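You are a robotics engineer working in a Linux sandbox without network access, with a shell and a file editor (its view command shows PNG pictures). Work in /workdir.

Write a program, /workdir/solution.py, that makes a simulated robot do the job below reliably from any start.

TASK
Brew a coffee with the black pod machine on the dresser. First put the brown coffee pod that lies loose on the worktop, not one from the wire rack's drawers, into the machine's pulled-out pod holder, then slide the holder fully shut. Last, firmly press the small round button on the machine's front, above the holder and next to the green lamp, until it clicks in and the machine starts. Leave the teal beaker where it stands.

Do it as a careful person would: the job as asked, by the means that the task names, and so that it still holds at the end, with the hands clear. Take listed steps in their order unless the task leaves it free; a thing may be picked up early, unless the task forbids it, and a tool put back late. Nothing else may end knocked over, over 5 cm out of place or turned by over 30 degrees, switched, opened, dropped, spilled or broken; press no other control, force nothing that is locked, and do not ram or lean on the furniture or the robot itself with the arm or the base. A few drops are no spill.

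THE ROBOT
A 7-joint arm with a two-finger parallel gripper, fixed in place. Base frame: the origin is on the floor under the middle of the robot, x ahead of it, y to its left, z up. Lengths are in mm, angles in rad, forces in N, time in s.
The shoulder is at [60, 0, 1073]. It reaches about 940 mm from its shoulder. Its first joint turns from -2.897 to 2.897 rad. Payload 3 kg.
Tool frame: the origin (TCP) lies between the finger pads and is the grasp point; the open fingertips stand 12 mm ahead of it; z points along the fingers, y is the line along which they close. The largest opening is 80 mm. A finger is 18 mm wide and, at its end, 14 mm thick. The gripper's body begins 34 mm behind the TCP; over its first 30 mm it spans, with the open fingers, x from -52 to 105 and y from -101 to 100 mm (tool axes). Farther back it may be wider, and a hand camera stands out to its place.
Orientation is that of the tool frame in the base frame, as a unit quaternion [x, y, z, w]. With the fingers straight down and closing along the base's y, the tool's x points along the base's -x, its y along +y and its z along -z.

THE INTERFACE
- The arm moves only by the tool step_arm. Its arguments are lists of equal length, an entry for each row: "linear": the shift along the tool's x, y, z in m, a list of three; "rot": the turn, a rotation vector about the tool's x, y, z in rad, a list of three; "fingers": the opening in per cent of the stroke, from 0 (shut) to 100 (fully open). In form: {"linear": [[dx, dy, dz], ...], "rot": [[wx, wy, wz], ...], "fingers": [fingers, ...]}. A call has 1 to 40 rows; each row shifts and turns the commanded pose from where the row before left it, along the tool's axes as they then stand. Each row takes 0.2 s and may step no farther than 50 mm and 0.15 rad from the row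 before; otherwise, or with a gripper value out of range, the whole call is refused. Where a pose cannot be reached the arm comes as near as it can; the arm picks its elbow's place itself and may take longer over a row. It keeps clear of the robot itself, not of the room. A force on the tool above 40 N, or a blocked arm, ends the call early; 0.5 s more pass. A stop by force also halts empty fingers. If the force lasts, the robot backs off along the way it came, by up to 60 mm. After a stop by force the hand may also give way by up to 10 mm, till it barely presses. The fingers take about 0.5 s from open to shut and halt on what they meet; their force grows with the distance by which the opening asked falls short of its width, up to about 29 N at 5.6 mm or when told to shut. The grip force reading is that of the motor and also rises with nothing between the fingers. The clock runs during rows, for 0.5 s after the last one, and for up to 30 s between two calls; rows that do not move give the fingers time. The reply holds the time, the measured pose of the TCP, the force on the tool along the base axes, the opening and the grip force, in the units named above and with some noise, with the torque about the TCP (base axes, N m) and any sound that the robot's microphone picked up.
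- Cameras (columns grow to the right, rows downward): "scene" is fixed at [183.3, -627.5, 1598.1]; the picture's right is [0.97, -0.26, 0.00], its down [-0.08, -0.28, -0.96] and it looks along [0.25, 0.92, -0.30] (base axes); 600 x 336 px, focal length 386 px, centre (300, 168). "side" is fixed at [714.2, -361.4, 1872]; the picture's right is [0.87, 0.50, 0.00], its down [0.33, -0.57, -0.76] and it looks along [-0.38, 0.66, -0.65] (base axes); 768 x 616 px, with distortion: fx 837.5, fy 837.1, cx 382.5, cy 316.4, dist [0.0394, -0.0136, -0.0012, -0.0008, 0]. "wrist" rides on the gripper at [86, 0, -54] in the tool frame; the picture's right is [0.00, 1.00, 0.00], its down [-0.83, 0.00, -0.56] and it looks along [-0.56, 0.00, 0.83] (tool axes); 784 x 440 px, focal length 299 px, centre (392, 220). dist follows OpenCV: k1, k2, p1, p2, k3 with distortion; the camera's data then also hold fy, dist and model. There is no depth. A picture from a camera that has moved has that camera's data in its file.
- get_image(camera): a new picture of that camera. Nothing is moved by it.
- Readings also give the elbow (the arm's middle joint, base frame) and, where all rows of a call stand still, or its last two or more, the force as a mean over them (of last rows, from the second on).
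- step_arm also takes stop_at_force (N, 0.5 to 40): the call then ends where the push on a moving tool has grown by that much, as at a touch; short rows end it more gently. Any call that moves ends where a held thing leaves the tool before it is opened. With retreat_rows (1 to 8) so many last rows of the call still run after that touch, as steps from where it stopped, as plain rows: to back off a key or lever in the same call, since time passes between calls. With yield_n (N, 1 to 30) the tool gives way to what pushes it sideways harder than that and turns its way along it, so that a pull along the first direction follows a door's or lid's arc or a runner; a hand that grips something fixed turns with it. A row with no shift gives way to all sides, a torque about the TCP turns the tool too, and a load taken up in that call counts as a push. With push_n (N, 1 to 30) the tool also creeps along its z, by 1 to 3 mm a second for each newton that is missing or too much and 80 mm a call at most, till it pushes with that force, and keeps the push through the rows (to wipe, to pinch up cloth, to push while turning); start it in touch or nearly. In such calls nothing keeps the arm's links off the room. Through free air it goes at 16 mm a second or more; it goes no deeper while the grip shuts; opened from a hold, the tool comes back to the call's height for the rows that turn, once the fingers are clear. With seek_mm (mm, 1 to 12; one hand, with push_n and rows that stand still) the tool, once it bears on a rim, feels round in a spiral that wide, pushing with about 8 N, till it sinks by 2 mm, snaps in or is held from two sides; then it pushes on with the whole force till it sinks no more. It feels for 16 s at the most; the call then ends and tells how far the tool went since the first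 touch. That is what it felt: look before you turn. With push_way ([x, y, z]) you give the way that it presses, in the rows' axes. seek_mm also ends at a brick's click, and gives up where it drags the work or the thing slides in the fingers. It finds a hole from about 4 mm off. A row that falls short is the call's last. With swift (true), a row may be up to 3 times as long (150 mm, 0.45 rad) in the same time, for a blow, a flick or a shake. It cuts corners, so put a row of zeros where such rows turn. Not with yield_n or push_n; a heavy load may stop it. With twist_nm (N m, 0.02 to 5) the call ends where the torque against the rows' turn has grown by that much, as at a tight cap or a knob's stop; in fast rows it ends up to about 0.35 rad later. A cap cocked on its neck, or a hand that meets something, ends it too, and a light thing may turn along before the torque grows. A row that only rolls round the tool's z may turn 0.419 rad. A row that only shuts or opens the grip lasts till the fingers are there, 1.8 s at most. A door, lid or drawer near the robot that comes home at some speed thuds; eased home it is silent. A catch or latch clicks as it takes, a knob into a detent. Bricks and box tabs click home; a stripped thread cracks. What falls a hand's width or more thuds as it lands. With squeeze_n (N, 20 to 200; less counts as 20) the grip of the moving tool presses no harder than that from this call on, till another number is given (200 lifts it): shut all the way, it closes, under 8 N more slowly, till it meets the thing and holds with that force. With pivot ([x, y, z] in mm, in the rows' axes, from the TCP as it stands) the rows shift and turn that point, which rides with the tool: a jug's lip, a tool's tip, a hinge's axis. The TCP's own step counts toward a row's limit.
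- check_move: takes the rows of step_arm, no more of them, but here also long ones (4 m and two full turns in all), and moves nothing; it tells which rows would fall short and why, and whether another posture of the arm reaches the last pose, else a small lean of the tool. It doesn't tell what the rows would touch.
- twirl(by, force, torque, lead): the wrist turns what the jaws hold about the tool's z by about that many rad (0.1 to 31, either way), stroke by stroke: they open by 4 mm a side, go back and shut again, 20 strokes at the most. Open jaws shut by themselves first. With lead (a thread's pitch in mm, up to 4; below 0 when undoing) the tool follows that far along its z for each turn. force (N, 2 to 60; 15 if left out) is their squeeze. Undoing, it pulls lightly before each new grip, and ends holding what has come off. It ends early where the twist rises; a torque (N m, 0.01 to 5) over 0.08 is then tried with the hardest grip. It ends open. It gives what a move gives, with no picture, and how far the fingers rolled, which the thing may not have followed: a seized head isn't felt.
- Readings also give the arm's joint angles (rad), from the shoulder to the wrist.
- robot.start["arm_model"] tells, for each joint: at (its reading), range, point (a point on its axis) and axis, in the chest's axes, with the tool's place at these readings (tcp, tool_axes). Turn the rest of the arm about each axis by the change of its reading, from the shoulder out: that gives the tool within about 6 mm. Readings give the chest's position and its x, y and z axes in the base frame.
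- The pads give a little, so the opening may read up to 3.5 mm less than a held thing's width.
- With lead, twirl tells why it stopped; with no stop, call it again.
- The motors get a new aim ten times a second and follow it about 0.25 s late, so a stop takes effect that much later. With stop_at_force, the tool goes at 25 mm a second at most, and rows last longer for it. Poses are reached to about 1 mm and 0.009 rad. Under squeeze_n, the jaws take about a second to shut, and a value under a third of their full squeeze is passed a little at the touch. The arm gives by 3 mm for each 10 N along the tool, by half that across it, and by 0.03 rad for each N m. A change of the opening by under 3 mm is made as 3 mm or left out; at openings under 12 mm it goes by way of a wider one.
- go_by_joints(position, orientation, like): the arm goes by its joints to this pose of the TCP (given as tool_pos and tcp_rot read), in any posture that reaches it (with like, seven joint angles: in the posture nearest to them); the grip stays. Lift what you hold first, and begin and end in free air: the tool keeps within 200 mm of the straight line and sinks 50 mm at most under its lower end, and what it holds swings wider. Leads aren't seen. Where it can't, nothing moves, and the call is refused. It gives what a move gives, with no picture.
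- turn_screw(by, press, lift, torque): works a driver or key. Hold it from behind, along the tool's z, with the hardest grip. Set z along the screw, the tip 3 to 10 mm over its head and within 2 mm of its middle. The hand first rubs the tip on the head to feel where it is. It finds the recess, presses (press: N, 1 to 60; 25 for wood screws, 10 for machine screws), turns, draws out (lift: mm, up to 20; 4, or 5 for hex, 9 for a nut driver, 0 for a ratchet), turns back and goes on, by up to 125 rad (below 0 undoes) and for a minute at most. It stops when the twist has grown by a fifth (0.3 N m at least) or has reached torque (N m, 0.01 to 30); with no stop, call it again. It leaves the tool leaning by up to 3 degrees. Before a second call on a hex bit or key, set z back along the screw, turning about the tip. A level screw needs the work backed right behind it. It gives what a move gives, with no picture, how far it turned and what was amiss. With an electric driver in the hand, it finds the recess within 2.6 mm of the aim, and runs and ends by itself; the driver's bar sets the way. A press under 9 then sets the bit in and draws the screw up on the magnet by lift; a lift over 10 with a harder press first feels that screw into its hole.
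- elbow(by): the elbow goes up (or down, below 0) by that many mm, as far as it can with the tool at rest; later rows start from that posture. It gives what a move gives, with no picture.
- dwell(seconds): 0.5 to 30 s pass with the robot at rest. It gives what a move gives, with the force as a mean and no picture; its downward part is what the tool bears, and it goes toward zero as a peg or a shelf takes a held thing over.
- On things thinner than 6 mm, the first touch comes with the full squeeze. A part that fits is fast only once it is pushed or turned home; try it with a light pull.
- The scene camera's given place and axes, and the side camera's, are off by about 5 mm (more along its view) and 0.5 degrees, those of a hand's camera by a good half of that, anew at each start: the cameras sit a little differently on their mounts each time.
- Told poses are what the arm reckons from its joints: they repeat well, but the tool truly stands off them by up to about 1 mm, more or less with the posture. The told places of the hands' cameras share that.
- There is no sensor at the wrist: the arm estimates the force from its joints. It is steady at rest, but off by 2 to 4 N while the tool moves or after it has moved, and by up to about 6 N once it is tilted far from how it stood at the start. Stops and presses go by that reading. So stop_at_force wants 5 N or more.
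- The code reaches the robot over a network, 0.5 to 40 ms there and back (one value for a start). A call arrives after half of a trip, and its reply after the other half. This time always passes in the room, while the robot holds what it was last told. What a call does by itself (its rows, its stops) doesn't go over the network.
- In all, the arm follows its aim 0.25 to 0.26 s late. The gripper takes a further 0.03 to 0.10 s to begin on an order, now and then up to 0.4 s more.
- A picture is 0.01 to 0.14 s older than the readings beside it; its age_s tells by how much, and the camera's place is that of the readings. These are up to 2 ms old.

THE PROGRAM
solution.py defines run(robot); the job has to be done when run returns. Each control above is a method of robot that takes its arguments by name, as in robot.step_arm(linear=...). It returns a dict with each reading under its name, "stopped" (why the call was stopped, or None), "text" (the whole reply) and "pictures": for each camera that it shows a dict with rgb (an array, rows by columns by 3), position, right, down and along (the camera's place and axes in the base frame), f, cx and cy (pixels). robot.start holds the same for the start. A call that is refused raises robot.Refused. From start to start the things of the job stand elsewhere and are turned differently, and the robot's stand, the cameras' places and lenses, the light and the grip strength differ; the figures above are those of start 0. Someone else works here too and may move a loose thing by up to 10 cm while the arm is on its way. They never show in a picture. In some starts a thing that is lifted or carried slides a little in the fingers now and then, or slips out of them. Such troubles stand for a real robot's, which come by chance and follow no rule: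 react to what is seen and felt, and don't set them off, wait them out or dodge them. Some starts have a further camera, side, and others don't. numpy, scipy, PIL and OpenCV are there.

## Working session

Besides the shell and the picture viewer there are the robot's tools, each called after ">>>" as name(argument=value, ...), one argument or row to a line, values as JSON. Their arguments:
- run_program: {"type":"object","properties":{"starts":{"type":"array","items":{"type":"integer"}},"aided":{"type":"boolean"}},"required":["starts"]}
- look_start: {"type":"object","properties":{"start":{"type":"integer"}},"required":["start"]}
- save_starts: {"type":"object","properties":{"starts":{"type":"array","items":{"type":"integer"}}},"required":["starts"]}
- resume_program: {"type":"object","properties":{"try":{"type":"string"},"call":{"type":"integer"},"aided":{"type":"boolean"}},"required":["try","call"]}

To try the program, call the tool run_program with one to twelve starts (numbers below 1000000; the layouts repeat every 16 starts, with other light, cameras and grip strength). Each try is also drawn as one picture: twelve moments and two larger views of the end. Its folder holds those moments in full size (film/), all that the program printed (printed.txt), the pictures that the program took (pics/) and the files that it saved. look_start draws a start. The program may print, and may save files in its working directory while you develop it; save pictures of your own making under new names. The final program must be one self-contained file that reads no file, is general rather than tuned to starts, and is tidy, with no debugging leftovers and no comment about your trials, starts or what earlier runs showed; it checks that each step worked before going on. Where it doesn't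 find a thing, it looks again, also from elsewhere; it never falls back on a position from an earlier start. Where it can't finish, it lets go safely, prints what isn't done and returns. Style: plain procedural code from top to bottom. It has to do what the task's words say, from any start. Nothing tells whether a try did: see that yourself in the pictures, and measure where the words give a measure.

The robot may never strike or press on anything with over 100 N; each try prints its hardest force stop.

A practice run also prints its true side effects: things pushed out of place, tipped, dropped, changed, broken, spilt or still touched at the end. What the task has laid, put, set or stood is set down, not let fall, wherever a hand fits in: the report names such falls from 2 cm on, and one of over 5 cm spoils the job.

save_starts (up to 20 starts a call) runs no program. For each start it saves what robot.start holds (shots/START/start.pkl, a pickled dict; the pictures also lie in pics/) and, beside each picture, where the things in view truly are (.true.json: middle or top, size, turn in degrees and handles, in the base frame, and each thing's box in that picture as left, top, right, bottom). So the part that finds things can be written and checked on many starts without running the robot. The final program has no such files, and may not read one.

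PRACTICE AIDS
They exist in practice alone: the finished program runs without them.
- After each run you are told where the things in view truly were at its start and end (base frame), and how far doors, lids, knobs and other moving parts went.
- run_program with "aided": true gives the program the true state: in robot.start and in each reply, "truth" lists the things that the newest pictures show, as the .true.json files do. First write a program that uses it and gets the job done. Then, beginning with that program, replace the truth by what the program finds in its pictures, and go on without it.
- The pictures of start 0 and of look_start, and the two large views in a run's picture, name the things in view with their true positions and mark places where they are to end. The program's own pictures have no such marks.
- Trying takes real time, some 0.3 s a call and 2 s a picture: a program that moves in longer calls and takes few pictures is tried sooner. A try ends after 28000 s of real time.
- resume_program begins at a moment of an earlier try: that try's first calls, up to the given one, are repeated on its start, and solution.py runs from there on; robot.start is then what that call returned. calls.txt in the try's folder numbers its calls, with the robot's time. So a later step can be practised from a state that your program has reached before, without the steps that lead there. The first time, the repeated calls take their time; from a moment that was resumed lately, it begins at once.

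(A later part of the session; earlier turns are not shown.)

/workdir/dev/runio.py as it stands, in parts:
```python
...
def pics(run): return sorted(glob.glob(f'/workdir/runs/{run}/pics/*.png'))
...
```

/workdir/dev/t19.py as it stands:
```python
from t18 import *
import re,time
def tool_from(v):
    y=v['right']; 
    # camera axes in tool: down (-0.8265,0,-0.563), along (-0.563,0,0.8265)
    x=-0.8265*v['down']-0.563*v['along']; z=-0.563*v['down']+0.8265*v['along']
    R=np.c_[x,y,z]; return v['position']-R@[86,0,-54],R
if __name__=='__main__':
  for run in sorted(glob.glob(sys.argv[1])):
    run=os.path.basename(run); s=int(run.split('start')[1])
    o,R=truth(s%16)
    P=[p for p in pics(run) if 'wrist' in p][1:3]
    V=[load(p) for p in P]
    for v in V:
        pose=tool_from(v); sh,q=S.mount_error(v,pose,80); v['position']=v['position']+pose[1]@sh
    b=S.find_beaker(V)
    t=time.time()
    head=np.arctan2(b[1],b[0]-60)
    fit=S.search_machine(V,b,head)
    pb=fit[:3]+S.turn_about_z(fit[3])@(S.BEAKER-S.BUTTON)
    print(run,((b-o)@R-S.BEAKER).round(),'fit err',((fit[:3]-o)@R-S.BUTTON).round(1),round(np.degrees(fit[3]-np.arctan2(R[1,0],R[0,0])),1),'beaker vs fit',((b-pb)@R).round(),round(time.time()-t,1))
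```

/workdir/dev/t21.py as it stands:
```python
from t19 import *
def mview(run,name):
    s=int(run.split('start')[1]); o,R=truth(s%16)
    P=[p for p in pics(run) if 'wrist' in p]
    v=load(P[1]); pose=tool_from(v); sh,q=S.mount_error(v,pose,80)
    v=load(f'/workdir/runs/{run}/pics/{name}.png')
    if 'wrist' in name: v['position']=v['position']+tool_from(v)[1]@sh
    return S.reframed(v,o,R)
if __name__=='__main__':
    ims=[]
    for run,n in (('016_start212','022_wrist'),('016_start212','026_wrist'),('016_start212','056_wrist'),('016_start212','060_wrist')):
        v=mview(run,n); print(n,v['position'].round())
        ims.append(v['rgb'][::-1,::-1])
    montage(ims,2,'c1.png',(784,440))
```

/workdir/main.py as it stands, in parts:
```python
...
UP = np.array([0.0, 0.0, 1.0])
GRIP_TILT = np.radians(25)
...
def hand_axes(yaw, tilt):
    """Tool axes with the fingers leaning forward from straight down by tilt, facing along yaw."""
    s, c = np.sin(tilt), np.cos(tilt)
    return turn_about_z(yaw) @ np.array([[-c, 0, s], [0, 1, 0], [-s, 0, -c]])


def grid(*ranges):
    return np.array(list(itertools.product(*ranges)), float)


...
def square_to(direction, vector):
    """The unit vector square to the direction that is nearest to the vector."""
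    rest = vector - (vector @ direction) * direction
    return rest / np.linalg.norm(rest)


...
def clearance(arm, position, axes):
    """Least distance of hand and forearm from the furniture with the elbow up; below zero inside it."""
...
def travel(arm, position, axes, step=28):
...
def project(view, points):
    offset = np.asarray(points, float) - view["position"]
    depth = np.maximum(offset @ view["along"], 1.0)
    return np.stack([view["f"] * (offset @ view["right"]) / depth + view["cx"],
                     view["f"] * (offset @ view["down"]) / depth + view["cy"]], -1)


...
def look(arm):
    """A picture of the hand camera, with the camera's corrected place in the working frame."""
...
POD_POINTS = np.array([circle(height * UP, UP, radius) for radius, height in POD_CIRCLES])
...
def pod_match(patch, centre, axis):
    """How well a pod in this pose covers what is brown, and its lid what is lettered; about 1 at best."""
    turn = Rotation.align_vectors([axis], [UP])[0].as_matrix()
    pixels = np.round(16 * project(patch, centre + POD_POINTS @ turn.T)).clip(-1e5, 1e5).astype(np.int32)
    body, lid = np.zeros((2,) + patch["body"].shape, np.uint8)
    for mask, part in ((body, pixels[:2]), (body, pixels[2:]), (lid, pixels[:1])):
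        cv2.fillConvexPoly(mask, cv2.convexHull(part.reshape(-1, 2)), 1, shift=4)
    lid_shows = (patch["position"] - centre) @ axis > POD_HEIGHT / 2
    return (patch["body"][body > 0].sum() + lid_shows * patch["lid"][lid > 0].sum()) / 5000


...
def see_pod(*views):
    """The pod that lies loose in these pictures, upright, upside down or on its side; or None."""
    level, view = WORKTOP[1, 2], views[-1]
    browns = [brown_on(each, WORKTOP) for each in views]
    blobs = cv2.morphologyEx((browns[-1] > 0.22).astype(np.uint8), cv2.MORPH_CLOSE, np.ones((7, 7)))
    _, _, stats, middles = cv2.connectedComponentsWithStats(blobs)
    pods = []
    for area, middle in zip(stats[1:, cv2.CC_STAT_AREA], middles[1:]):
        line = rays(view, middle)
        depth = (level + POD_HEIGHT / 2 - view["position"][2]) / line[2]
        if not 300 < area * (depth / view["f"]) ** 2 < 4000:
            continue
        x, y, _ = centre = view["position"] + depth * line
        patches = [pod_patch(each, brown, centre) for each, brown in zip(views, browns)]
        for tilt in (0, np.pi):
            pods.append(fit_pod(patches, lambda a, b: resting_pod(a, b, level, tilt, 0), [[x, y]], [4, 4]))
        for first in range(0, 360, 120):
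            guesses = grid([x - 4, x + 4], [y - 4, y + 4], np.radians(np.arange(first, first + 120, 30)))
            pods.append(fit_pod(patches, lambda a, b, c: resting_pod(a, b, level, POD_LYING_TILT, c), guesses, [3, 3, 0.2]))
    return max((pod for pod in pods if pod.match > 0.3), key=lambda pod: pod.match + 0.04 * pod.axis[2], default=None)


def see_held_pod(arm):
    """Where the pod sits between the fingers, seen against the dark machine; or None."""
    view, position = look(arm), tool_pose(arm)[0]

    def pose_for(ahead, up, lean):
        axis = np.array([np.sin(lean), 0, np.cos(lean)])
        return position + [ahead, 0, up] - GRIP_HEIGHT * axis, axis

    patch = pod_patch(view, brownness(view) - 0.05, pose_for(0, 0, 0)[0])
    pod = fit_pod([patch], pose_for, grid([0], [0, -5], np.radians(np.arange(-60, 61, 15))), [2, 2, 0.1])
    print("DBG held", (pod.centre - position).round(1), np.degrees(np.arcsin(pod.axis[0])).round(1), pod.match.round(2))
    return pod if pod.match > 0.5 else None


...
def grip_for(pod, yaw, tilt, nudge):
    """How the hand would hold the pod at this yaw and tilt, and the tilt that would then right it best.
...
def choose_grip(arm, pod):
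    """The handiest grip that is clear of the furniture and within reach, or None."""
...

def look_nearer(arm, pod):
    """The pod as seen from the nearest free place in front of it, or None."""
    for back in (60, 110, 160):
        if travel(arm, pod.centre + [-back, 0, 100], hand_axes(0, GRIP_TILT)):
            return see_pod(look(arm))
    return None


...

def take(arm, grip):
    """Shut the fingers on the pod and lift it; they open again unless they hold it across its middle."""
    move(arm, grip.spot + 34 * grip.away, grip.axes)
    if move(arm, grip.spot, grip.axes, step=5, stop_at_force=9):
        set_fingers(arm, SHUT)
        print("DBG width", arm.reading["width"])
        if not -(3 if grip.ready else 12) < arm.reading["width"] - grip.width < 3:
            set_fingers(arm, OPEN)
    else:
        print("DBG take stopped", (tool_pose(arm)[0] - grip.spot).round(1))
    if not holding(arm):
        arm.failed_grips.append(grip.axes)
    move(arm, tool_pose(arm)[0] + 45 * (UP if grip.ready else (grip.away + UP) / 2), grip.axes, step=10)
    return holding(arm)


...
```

View /workdir/c1.png

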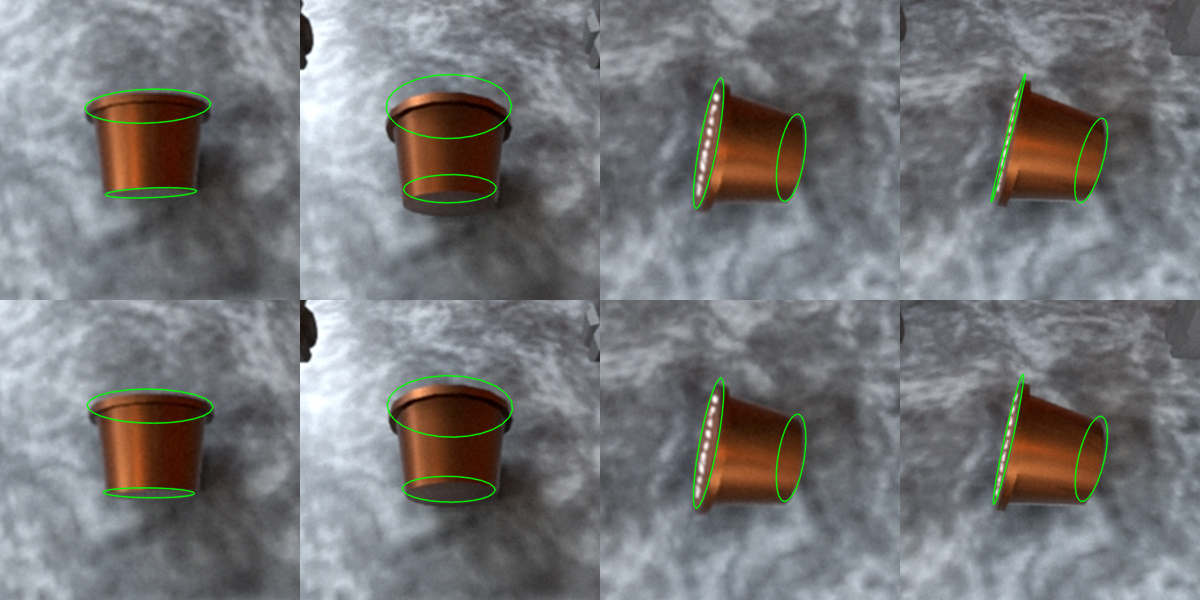

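```bash
cd /workdir && python3 - <<'EOF'
s = open('main.py').read()

def rep(a, b):
    global s
    assert s.count(a) == 1, (a, s.count(a))
    s = s.replace(a, b)

def cut(first, last, new):
    global s
    i, j = s.index(first), s.index(last)
    s = s[:i] + new + s[j:]

rep('''    turn = Rotation.align_vectors([axis], [UP])[0].as_matrix()
    pixels = np.round(16 * project(patch, centre + POD_POINTS @ turn.T))''', '''    across = square_to(axis, np.array([0.0, 1.0, -1.0]))
    turn = np.array([across, np.cross(axis, across), axis])
    pixels = np.round(16 * project(patch, centre + POD_POINTS @ turn))''')
rep('''        for first in range(0, 360, 120):
            guesses = grid([x - 4, x + 4], [y - 4, y + 4], np.radians(np.arange(first, first + 120, 30)))
''', '''        for first in range(0, 360, 60):
            guesses = grid([x - 4, x, x + 4], [y - 4, y, y + 4], np.radians([first, first + 30]))
''')
cut('def look_nearer(arm, pod):', 'def take(arm, grip):', '''def look_nearer(arm, pod, sightings):
    """The pod as seen from the nearest free place in front of it, or None."""
    for back in (60, 110, 160):
        if travel(arm, pod.centre + [-back, 0, 100], hand_axes(0, GRIP_TILT)):
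            return see_pod_again(look(arm), sightings)
    return None


def close_in(arm, pod):
    """Come down over the pod, looking twice on the way; the grip for it once it lies still and as planned for."""
    sightings = []
    for _ in range(6):
        grip = choose_grip(arm, pod)
        if grip is None:
            pod = look_nearer(arm, pod, sightings)
            grip = pod and choose_grip(arm, pod)
        if grip is None:
            return None
        planned = pod
        for height in (100, 42):
            if not travel(arm, grip.spot + height * grip.away, grip.axes):
                arm.failed_grips.append(grip.axes)
                return None
            pod = see_pod_again(look(arm), sightings)
            if pod is None:
                return None
            if np.linalg.norm(pod.centre - planned.centre) > 20:
                print("DBG moved", height, pod.centre.round(1))
                break
        else:
            print("DBG pod", pod.centre.round(1), pod.axis.round(2), pod.match.round(2), len(sightings))
            grip = grip_for(pod, grip.yaw, grip.tilt, grip.nudge)
            as_planned = pod.axis @ planned.axis > np.cos(np.radians(12))
            if len(sightings) > 1 and as_planned and clearance(arm, grip.spot, grip.axes) > 0:
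                return grip
    return None


''')
rep('''def see_held_pod(arm):''', '''def see_pod_again(view, sightings):
    """The pod as this picture and the last sightings show it together; they are forgotten if it has moved."""
    pod = see_pod(view)
    if pod is None:
        return None
    sightings.append((view, pod.match))
    views, matches = zip(*sightings[-4:])
    together = see_pod(*views) if len(views) > 1 else pod
    if together is not None and together.match > 0.85 * np.mean(matches):
        return together
    del sightings[:-1]
    return pod


def see_held_pod(arm):''')
open('main.py','w').write(s)
EOF
cp main.py dev/sol_test.py; cd dev; cat > t25.py <<'EOF'
from t21 import *
import sol_test as T, time
run=sys.argv[1]
names=[os.path.basename(p)[:-4] for p in sorted(pics(run),key=lambda p:int(os.path.basename(p).split('_')[0])) if 'wrist' in p]
sight=[]; n_=0
for n in names[6:]:
    v=mview(run,n); pose=tool_from(v); v['finger_row']=int(T.project(v,pose[0]+pose[1]@[14,0,14])[1])
    if pose[0][2]>-150:
        if sight: print('--')
        sight=[]; continue
    t=time.time(); old=list(sight)
    pod=T.see_pod_again(v,sight)
    if pod is None: print(n,None); continue
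    print(n,round(np.degrees(np.arcsin(-v['along'][2]))),pod.centre.round(),pod.axis.round(2),pod.match.round(2),len(sight),round(pod.match/np.mean([m for _,m in sight[-4:]]),2),round(time.time()-t,1))
    n_+=1
    if n_>=int(sys.argv[2]): break
EOF
python3 t25.py 017_start228 22 > /tmp/a.txt & python3 t25.py 017_start231 22 > /tmp/b.txt; wait; paste /tmp/a.txt /tmp/b.txt | sed 's/_wrist//g; s/  */ /g' | expand -t 70
```

```text
027 31 [ -71. 343. -331.] [0. 0. 1.] 1.0 1 1.0 0.5                    025 31 [ 30. 361. -331.] [0. 0. 1.] 1.04 1 1.0 0.5
031 31 [ -55. 290. -331.] [0. 0. 1.] 0.87 1 1.0 1.4                   028 31 [ 29. 361. -331.] [0. 0. 1.] 0.94 2 0.98 1.4
035 31 [ -47. 264. -331.] [0. 0. 1.] 1.01 1 1.0 1.4                   --
040 31 [ -47. 263. -331.] [0. 0. 1.] 1.0 2 1.0 1.4                    054 65 [ 102. 351. -331.] [ 0. 0. -1.] 0.8 1 1.0 0.5
043 31 [ -47. 263. -331.] [0. 0. 1.] 0.93 3 0.98 1.9                  058 64 [ 100. 349. -327.] [-0.9 -0.35 0.26] 0.67 2 0.95 1.4
--                                                                    064 64 [ 103. 351. -331.] [ 0. 0. -1.] 0.72 3 0.98 1.9
068 31 [ 45. 200. -331.] [ 0. 0. -1.] 0.78 1 1.0 0.8                  068 64 [ 101. 350. -327.] [-0.89 -0.37 0.26] 0.72 4 0.92 2.5
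072 31 [ 44. 201. -331.] [ 0. 0. -1.] 0.66 2 0.96 1.4                 --
--                                                                    087 65 [ 124. 355. -327.] [ 0.19 -0.95 0.26] 0.61 1 1.0 0.5
096 31 [ -11. 344. -327.] [-0.31 -0.91 0.26] 0.98 1 1.0 1.2           091 64 [ 124. 355. -327.] [ 0.07 -0.96 0.26] 0.64 2 0.97 1.5
100 31 [ -11. 343. -327.] [-0.28 -0.92 0.26] 1.01 2 0.99 2.4          097 64 [ 124. 355. -327.] [ 0.12 -0.96 0.26] 0.63 3 0.96 1.9
--                                                                    101 64 [ 124. 355. -327.] [ 0.12 -0.96 0.26] 0.64 4 0.99 2.5
124 31 [ -13. 330. -331.] [0. 0. 1.] 1.01 1 1.0 0.5                   --
127 31 [ -14. 330. -331.] [0. 0. 1.] 0.89 2 0.97 1.5                  120 64 [ 123. 358. -327.] [-0.26 -0.93 0.26] 0.61 1 1.0 0.5
--                                                                    124 65 [ 124. 357. -327.] [-0.28 -0.92 0.26] 0.62 2 1.0 1.4
152 64 [ 39. 229. -327.] [-0.77 0.58 0.26] 0.76 1 1.0 0.5             130 64 [ 124. 357. -327.] [-0.26 -0.93 0.26] 0.6 3 0.98 2.0
155 65 [ 39. 229. -327.] [-0.74 0.62 0.26] 0.59 2 1.01 1.4            134 64 [ 124. 357. -327.] [-0.24 -0.94 0.26] 0.62 4 1.0 2.6
163 31 [ 40. 228. -331.] [ 0. 0. -1.] 0.63 3 0.98 1.8                 --
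166 30 [ 40. 228. -331.] [ 0. 0. -1.] 0.6 4 0.94 2.4                  152 64 [ 122. 353. -327.] [ 0.1 -0.96 0.26] 0.63 1 1.0 0.5
171 64 [ 40. 228. -331.] [ 0. 0. -1.] 0.66 5 1.04 2.4                 156 64 [ 98. 434. -327.] [-0.37 -0.89 0.26] 0.38 1 1.0 1.6
174 64 [ 40. 228. -331.] [ 0. 0. -1.] 0.73 6 1.14 2.5                 --
179 31 [ 40. 228. -331.] [ 0. 0. -1.] 0.63 7 0.99 2.2                 165 31 [ 99. 435. -331.] [ 0. 0. -1.] 0.84 1 1.0 0.5
182 31 [ 40. 228. -331.] [ 0. 0. -1.] 0.61 8 0.95 2.3                 168 31 [ 98. 436. -331.] [ 0. 0. -1.] 0.66 2 0.94 1.5
187 64 [ 40. 228. -331.] [ 0. 0. -1.] 0.67 9 1.05 2.4                 --
190 64 [ 40. 228. -331.] [ 0. 0. -1.] 0.73 10 1.14 2.5                191 44 [ -3. 409. -327.] [ 0. -0.97 0.26] 0.95 1 1.0 0.9
198 31 [ 40. 228. -331.] [ 0. 0. -1.] 0.64 11 0.99 2.1                195 44 [ -3. 409. -327.] [-0.02 -0.97 0.26] 0.91 2 0.98 2.4
                                                                      --
                                                                      216 31 [ -8. 406. -331.] [0. 0. 1.] 1.03 1 1.0 0.5
                                                                      219 31 [ -8. 406. -331.] [0. 0. 1.] 0.94 2 0.99 1.4
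```

```bash
cd /workdir; wc -l main.py; sed -n 1,420p main.py
```

```text
853 main.py
"""Brew a coffee: put the loose pod into the holder, slide the holder shut, press the button.

Lengths are in mm. Once the machine is found, all places are in its frame: the origin is the middle
of the pulled-out holder's floor, x points into the machine, y to its left and z up.
"""
import itertools
from types import SimpleNamespace

import cv2
import numpy as np
from scipy.ndimage import map_coordinates
from scipy.spatial.transform import Rotation

# The machine.
BUTTON = np.array([39.5, -30.0, 88.0])
BUTTON_RADIUS = 9.0
LAMP = np.array([44.0, 40.0, 88.0])
BEAKER = np.array([84.0, 0.0, -102.0])
PLATE = np.array([[-42, 32.8, -6], [-42, 32.8, 41], [-42, -32.8, 41], [-42, -32.8, -6]])
TAB_TIP = np.array([-70.0, 0.0, 17.0])
HOLDER_TRAVEL = 85.0
HOLDER_DEPTH = 32.0

# What stands round it, as boxes given by two corners.
WORKTOP = np.array([[-137, -330, -400], [450, 1300, -346]], float)
FURNITURE = np.array([
    [[8, -137, -346], [385, 137, -166]],     # wire rack
    [[-12, -45, -346], [8, 45, -190]],       # its handles
    [[19, -75, -166], [370, 75, -145]],      # drip tray
    [[39, -72, -145], [370, 72, 124]],       # machine and beaker
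    [[-70, -34, -9], [45, 34, 39]],          # holder
    [[158, 146, -346], [450, 1300, 800]],    # china cupboard
    [[119, 287, -280], [160, 327, -242]],    # its knobs
    [[119, 540, -280], [160, 580, -242]],
    [[119, 793, -280], [160, 833, -242]],
    [[119, 630, -150], [160, 745, 50]],
    [[150, -330, 165], [450, 170, 800]],     # wall cabinet
], float)

# The pod: circles round its axis as (radius, height over its middle).
POD_CIRCLES = np.array([[22.5, 15], [22.5, 12], [19.5, 12], [15.5, -15]])
POD_RADIUS = 22.5
POD_HEIGHT = 30.0
POD_LYING_TILT = np.radians(75)

# The hand, in tool axes.
HAND_BOXES = np.array([
    [[-10, -54, -34], [10, 54, 12]],         # fingers
    [[-26, -101, -65], [26, 101, -34]],      # body
    [[-35, -101, -110], [35, 101, -65]],
    [[-52, -24, -90], [105, 24, -40]],       # camera and connector
    [[-55, -92, -150], [55, 55, -100]],      # flange
], float)
SHOULDER_OFFSET = np.array([60.0, 0.0, 0.0])
UPPER_ARM, FOREARM, WRIST_OFFSET, WRIST_HEIGHT, ARM_RADIUS = 327.0, 393.0, 88.0, 207.0, 62.0
PAD_EDGE = np.array([[11.1, 8.0, 9.1], [11.1, 8.0, -4.5], [-6.6, 8.0, -4.5]])
FINGER_REACH = 14.7
OPEN, SHUT = 100, 0

UP = np.array([0.0, 0.0, 1.0])
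GRIP_TILT = np.radians(25)
PUT_TILTS = np.radians([25, 12, 0, -15, -32, -48])
PICK_TILTS = np.radians([25, 12, 0, -15, -32, -48, -60])
GRIP_HEIGHT = 17.5
CARRY_HEIGHT = 84.0


# ---------------------------------------------------------------- geometry

def turn_about_z(angle):
    return Rotation.from_rotvec([0, 0, angle]).as_matrix()


def hand_axes(yaw, tilt):
    """Tool axes with the fingers leaning forward from straight down by tilt, facing along yaw."""
    s, c = np.sin(tilt), np.cos(tilt)
    return turn_about_z(yaw) @ np.array([[-c, 0, s], [0, 1, 0], [-s, 0, -c]])


def grid(*ranges):
    return np.array(list(itertools.product(*ranges)), float)


def circle(centre, axis, radius, count=24):
    first = np.cross(axis, [0, 1, 0] if abs(axis[1]) < 0.9 else [1, 0, 0])
    first = first / np.linalg.norm(first)
    angle = np.linspace(0, 2 * np.pi, count + 1)[:, None]
    return centre + radius * (np.cos(angle) * first + np.sin(angle) * np.cross(axis, first))


def outline(corners, step):
    """Points along a line through the corners, each paired with a point 1 mm further along it."""
    pairs = []
    for a, b in zip(corners[:-1], corners[1:]):
        length = np.linalg.norm(b - a)
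        count = max(1, round(length / step))
        points = a + np.outer((np.arange(count) + 0.5) / count, b - a)
        pairs.append(np.stack([points, points + (b - a) / length], 1))
    return np.concatenate(pairs)


def box_surface(low, high, step=14):
    points = grid(*[np.linspace(a, b, 2 + int((b - a) / step)) for a, b in zip(low, high)])
    return points[((points == low) | (points == high)).any(1)]


HAND_POINTS = np.concatenate([box_surface(*box) for box in HAND_BOXES])


def square_to(direction, vector):
    """The unit vector square to the direction that is nearest to the vector."""
    rest = vector - (vector @ direction) * direction
    return rest / np.linalg.norm(rest)


def furniture_distance(points):
    beyond = np.maximum(FURNITURE[:, None, 0] - points, points - FURNITURE[:, None, 1])
    return (np.linalg.norm(np.maximum(beyond, 0), axis=-1) + np.minimum(beyond.max(-1), 0)).min()


def clearance(arm, position, axes):
    """Least distance of hand and forearm from the furniture with the elbow up; below zero inside it."""
    knuckle = position - WRIST_HEIGHT * axes[:, 2]
    wrist = knuckle + WRIST_OFFSET * square_to(axes[:, 2], arm.shoulder + 250 * UP - knuckle)
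    reach = np.linalg.norm(wrist - arm.shoulder)
    outward = (wrist - arm.shoulder) / reach
    along = min(UPPER_ARM, (UPPER_ARM ** 2 - FOREARM ** 2 + reach ** 2) / (2 * reach))
    elbow = arm.shoulder + along * outward + np.sqrt(UPPER_ARM ** 2 - along ** 2) * square_to(outward, UP)
    links = np.concatenate([np.linspace(knuckle, wrist, 3), np.linspace(wrist, elbow, 10)])
    return min(furniture_distance(position + HAND_POINTS @ axes.T), furniture_distance(links) - ARM_RADIUS)


def climb(score, start, steps, rounds):
    """Pattern search for the highest score, which rates an array of guesses at once."""
    best, steps = np.array(start, float), np.array(steps, float)
    moves = grid(*[(0, -1, 1)] * len(best))
    for _ in range(rounds):
        for _ in range(12):
            scores = score(best + moves * steps)
            pick = np.argmax(scores)
            best = best + moves[pick] * steps
            if pick == 0:
                break
        steps = steps / 2
    return best, scores[pick]


# ---------------------------------------------------------------- motion

def tool_pose(arm):
    axes = Rotation.from_quat(arm.reading["tcp_rot"]).as_matrix()
    return (np.array(arm.reading["tool_pos"]) - arm.origin) @ arm.axes, arm.axes.T @ axes


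def outward_yaw(arm, place):
    return np.arctan2(*(place - arm.shoulder)[1::-1])


def between(start, goal, step, turn):
    """Poses that lead straight from start to goal, no more than step and turn apart."""
    shift = np.asarray(goal[0]) - start[0]
    twist = Rotation.from_matrix(start[1].T @ goal[1]).as_rotvec()
    count = int(np.ceil(max(1, np.linalg.norm(shift) / step, np.linalg.norm(twist) / turn)))
    return [(start[0] + shift * k / count, start[1] @ Rotation.from_rotvec(twist * k / count).as_matrix())
            for k in range(1, count + 1)]


def rows_for(start, poses, fingers):
    linear, rot = [], []
    for before, after in zip([start] + poses, poses):
        linear.append(((after[0] - before[0]) @ before[1] / 1000).tolist())
        rot.append(Rotation.from_matrix(before[1].T @ after[1]).as_rotvec().tolist())
    return {"linear": linear, "rot": rot, "fingers": [fingers] * len(poses)}


def move(arm, position, axes, step=28, settle=1, **options):
    """Go straight to the pose, step mm a row, and tell whether the hand got there."""
    poses = between(tool_pose(arm), (position, axes), step, 0.12)
    poses += poses[-1:] * settle
    arm.heard = ""
    for first in range(0, len(poses), 40):
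        arm.reading = arm.robot.step_arm(**rows_for(tool_pose(arm), poses[first:first + 40], arm.fingers), **options)
        arm.heard += " ".join(line for line in arm.reading["text"].splitlines() if line.startswith("heard"))
        if arm.reading["stopped"]:
            return False
    return np.linalg.norm(tool_pose(arm)[0] - position) < 5


def raise_elbow(arm):
    """Keep the elbow from drifting sideways, where it would use up the shoulder's range."""
    if abs(arm.reading["joint angles"][2]) > 0.35:
        arm.reading = arm.robot.elbow(by=200)


def set_fingers(arm, opening):
    arm.fingers = opening
    arm.reading = arm.robot.step_arm(linear=[[0, 0, 0]] * 3, rot=[[0, 0, 0]] * 3, fingers=[opening] * 3)


def in_reach(arm, stations):
    poses = [tool_pose(arm)]
    for station in stations:
        poses += between(poses[-1], station, 200, 0.6)
    return "would fall short" not in arm.robot.check_move(**rows_for(poses[0], poses[1:], arm.fingers))


def route_clearance(arm, start, stations):
    poses = [start]
    for station in stations:
        poses += between(poses[-1], station, 20, 0.15)
    return min(clearance(arm, *pose) for pose in poses)


def plan_route(arm, position, axes, beyond=()):
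    """Stations that lead to the pose clear of the furniture, with the poses beyond in reach too."""
    start, goal = tool_pose(arm), (np.asarray(position, float), axes)
    if clearance(arm, *goal) < 0:
        return None
    needed = min(15, clearance(arm, *start) - 1, clearance(arm, *goal) - 1)
    routes = [[goal]]
    for x in (-60, -120, -190):
        back = [(np.array([min(x, p[0]), p[1], p[2]]), r) for p, r in (start, goal)]
        high, low = sorted((start, goal), key=lambda pose: -pose[0][2])
        corner = (np.array([min(x, low[0][0]), low[0][1], high[0][2]]), low[1])
        routes += [[corner, goal], [back[1], goal], [back[0], back[1], goal], [back[0], corner, back[1], goal]]
    clear = (route for route in routes if route_clearance(arm, start, route) >= needed)
    return next((route for route in itertools.islice(clear, 2) if in_reach(arm, route + list(beyond))), None)


def travel(arm, position, axes, step=28):
    route = plan_route(arm, position, axes)
    if route is None or not all(move(arm, *station, step=step) for station in route):
        print("DBG travel failed", np.round(position), route is None, arm.reading["stopped"], tool_pose(arm)[0].round())
        return False
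    raise_elbow(arm)
    return True


# ---------------------------------------------------------------- pictures

def project(view, points):
    offset = np.asarray(points, float) - view["position"]
    depth = np.maximum(offset @ view["along"], 1.0)
    return np.stack([view["f"] * (offset @ view["right"]) / depth + view["cx"],
                     view["f"] * (offset @ view["down"]) / depth + view["cy"]], -1)


def rays(view, pixels):
    x, y = (pixels[..., :1] - view["cx"]) / view["f"], (pixels[..., 1:] - view["cy"]) / view["f"]
    return x * view["right"] + y * view["down"] + view["along"]


def reframed(view, origin, axes):
    moved = {name: np.asarray(view[name]) @ axes for name in ("right", "down", "along")}
    return {**view, **moved, "position": (np.asarray(view["position"]) - origin) @ axes}


def look(arm):
    """A picture of the hand camera, with the camera's corrected place in the working frame."""
    view = reframed(arm.robot.get_image(camera="wrist")["pictures"]["wrist"], arm.origin, arm.axes)
    position, axes = tool_pose(arm)
    view["position"] = view["position"] + axes @ arm.mount
    view["finger_row"] = int(project(view, position + axes @ [14, 0, 14])[1])
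    return view


def red_shade(view, blur):
    return cv2.GaussianBlur(np.log(view["rgb"][..., 0].astype(np.float32) + 12), (0, 0), blur)


def edge_score(view, shade, edges, blur):
    """How clearly the picture is brighter on the right of the edges than on their left, up to 1."""
    pixels = project(view, edges)
    at, along = pixels[..., 0, :], pixels[..., 1, :] - pixels[..., 0, :]
    across = 1.3 * blur * along[..., ::-1] * [-1, 1] / (np.linalg.norm(along, axis=-1, keepdims=True) + 1e-9)
    right, left = (map_coordinates(shade, [p[..., 1], p[..., 0]], order=1, mode="nearest")
                   for p in (at + across, at - across))
    return np.tanh(1.5 * (right - left)).mean(-1)


def mount_error(view, pose, width):
    """Where the hand camera truly sits, in tool axes, from the edges of the finger pads."""
    pad = PAD_EDGE + [0, width / 2, 0]
    edges = np.concatenate([outline(pad * [1, -1, 1], 1), outline(pad[::-1], 1)])
    guesses = grid(*[np.arange(-9, 9.1, 1.5)] * 3)
    for blur in (3, 1):
        shade = red_shade(view, blur)

        def score(shifts):
            return edge_score(view, shade, pose[0] + (edges - shifts[:, None, None]) @ pose[1].T, blur)

        shift, quality = climb(score, guesses[np.argmax(score(guesses))], [blur / 3] * 3, 3)
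        guesses = shift[None]
    return shift, quality


# ---------------------------------------------------------------- finding the machine

def teal_blobs(view):
    """Middles and areas of the teal patches in a picture."""
    red, green, blue = cv2.GaussianBlur(view["rgb"].astype(np.float32), (0, 0), 1).transpose(2, 0, 1)
    teal = (green > 1.45 * red + 8) & (blue > 1.3 * red + 8) & (green > 0.8 * blue)
    _, _, stats, middles = cv2.connectedComponentsWithStats(teal.astype(np.uint8))
    return [(middle, area) for middle, area in zip(middles[1:], stats[1:, cv2.CC_STAT_AREA]) if area >= 25]


def find_beaker(views):
    """The point where the sight lines of two beaker-sized teal patches meet best."""
    sightings = [(view, middle, area) for view in views for middle, area in teal_blobs(view)]
    best, best_rating = None, 0
    for pair in itertools.combinations(sightings, 2):
        eyes = np.array([view["position"] for view, _, _ in pair], float)
        lines = np.array([rays(view, middle) for view, middle, _ in pair])
        if np.linalg.norm(np.cross(*(lines / np.linalg.norm(lines, axis=1, keepdims=True)))) < 0.15:
            continue
        depths = np.linalg.lstsq(lines.T * [1, -1], eyes[1] - eyes[0], rcond=None)[0]
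        ends = eyes + depths[:, None] * lines
        areas = [area * (depth / view["f"]) ** 2 for (view, _, area), depth in zip(pair, depths)]
        gap = np.linalg.norm(ends[0] - ends[1])
        if depths.min() > 100 and gap < 50 and 400 < min(areas) and max(areas) < 16000:
            rating = min(areas) / (gap + 15)
            if rating > best_rating:
                best, best_rating = ends.mean(0), rating
    return best


BUTTON_EDGE = outline(circle(BUTTON, np.array([1.0, 0, 0]), BUTTON_RADIUS, 16), 4)
PLATE_EDGE = outline(PLATE, 4)
FRONT_VIEW = (np.array([-75.0, 0, 115]), hand_axes(0, np.radians(30)))


def placed(edges, guesses):
    """The edges for each guess of the button's place and the machine's yaw."""
    turns = Rotation.from_rotvec(np.outer(guesses[:, 3], UP)).as_matrix()
    edges = np.broadcast_to(edges - BUTTON, (len(guesses),) + edges.shape[-3:])
    return np.einsum("gij,gnkj->gnki", turns, edges) + guesses[:, None, None, :3]


def refine_machine(views, guesses, from_front, turning=True):
    """Improve the best guess of (button x, y, z, yaw, slide); None unless button and plate show there.

    The plate has a dark ground only from the front. With such a view last, the slide is fitted too.
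    """
    for blur in (3, 1.8, 1):
        shaded = [(view, red_shade(view, blur)) for view in views]

        def scores(trials):
            button = placed(BUTTON_EDGE, trials)
            plate = placed(PLATE_EDGE + trials[:, 4, None, None, None] * [1, 0, 0], trials)
            return np.array([np.mean([edge_score(*pair, button, blur) for pair in shaded], 0),
                             np.mean([edge_score(*pair, plate, blur) for pair in shaded[-1 if from_front else 0:]], 0)])

        steps = np.array([0.7, 0.7, 0.7, 0.01 * turning, 0.7 * from_front]) * blur
        start = guesses[np.argmax(scores(guesses).sum(0))]
        guesses = climb(lambda trials: [2, 1] @ scores(trials), start, steps, 4)[0][None]
    print("DBG machine", guesses[0].round(2), scores(guesses)[:, 0].round(2))
    button_score, plate_score = scores(guesses)[:, 0]
    return guesses[0] if button_score > 0.55 and plate_score > (0.45 if from_front else 0.2) else None


def search_machine(views, beaker, heading):
    """Look for the button above the beaker, then for the yaw at which the plate shows below it."""
    spots = beaker + (BUTTON - BEAKER) * UP + grid(range(-80, 81, 4), range(-80, 81, 4), range(-20, 69, 4))
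    guesses = np.c_[spots, np.tile([heading, 0], (len(spots), 1))]
    edges = placed(BUTTON_EDGE[::2], guesses)
    scores = np.min([edge_score(view, red_shade(view, 3), edges, 3) for view in views], 0)
    guesses = [[*spot, yaw, 0] for spot in spots[np.argsort(-scores)[:40]] for yaw in heading + np.radians(np.arange(-70, 71, 2))
               if np.linalg.norm((spot + turn_about_z(yaw) @ (BEAKER - BUTTON) - beaker)[:2]) < 30]
    return refine_machine(views, np.array(guesses), from_front=False) if guesses else None


def set_frame(arm, origin, axes):
    arm.origin, arm.axes = origin, axes
    arm.shoulder = (SHOULDER_OFFSET + arm.reading["chest position"] - origin) @ axes


def adopt_frame(arm, fit):
    """Make the fitted machine's frame the working frame."""
    axes = turn_about_z(fit[3])
    set_frame(arm, arm.origin + arm.axes @ (fit[:3] - axes @ BUTTON), arm.axes @ axes)
    arm.slide = fit[4]


def survey_machine(arm, turning):
    """Measure the machine's place and its holder's slide from both sides and from the front."""
    views = []
    for side in (1, -1):
        if travel(arm, [-130, 60 * side, 140], hand_axes(-0.25 * side, np.radians(30))):
            views.append(look(arm))
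    if not views or not travel(arm, *FRONT_VIEW):
        return False
    views.append(look(arm))
    yaws = np.radians(np.arange(-10, 11, 2)) if turning else [0]
    shifts = grid(range(-12, 25, 4), range(-8, 9, 4), [0], yaws, np.arange(0, HOLDER_TRAVEL + 1, 5))
    fit = refine_machine(views, np.r_[BUTTON, 0, 0] + shifts, from_front=True, turning=turning)
    if fit is not None:
        adopt_frame(arm, fit)
    return fit is not None


def calibrated_look(arm):
    """Measure from the finger pads where the hand camera sits, and give the picture with that place."""
    view, pose = look(arm), tool_pose(arm)
    shift, quality = mount_error(view, pose, arm.reading["width"])
    print("DBG mount", shift.round(1), round(quality, 2))
    if quality > 0.5:
        arm.mount = arm.mount + shift
        view["position"] = view["position"] + pose[1] @ shift
    return view


def sight_beaker(arm):
    """The beaker's rough place, from the first pictures or else from a look round."""
    home = tool_pose(arm)[0]
    views = [reframed(view, arm.origin, arm.axes) for view in arm.robot.start["pictures"].values()]
    beaker = find_beaker(views)
    for yaw in (0.0, 0.6, -0.6, 1.2, -1.2):
        if beaker is None:
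            move(arm, home, hand_axes(np.arctan2(home[1], home[0]) + yaw, np.radians(20)))
            views.append(look(arm))
```

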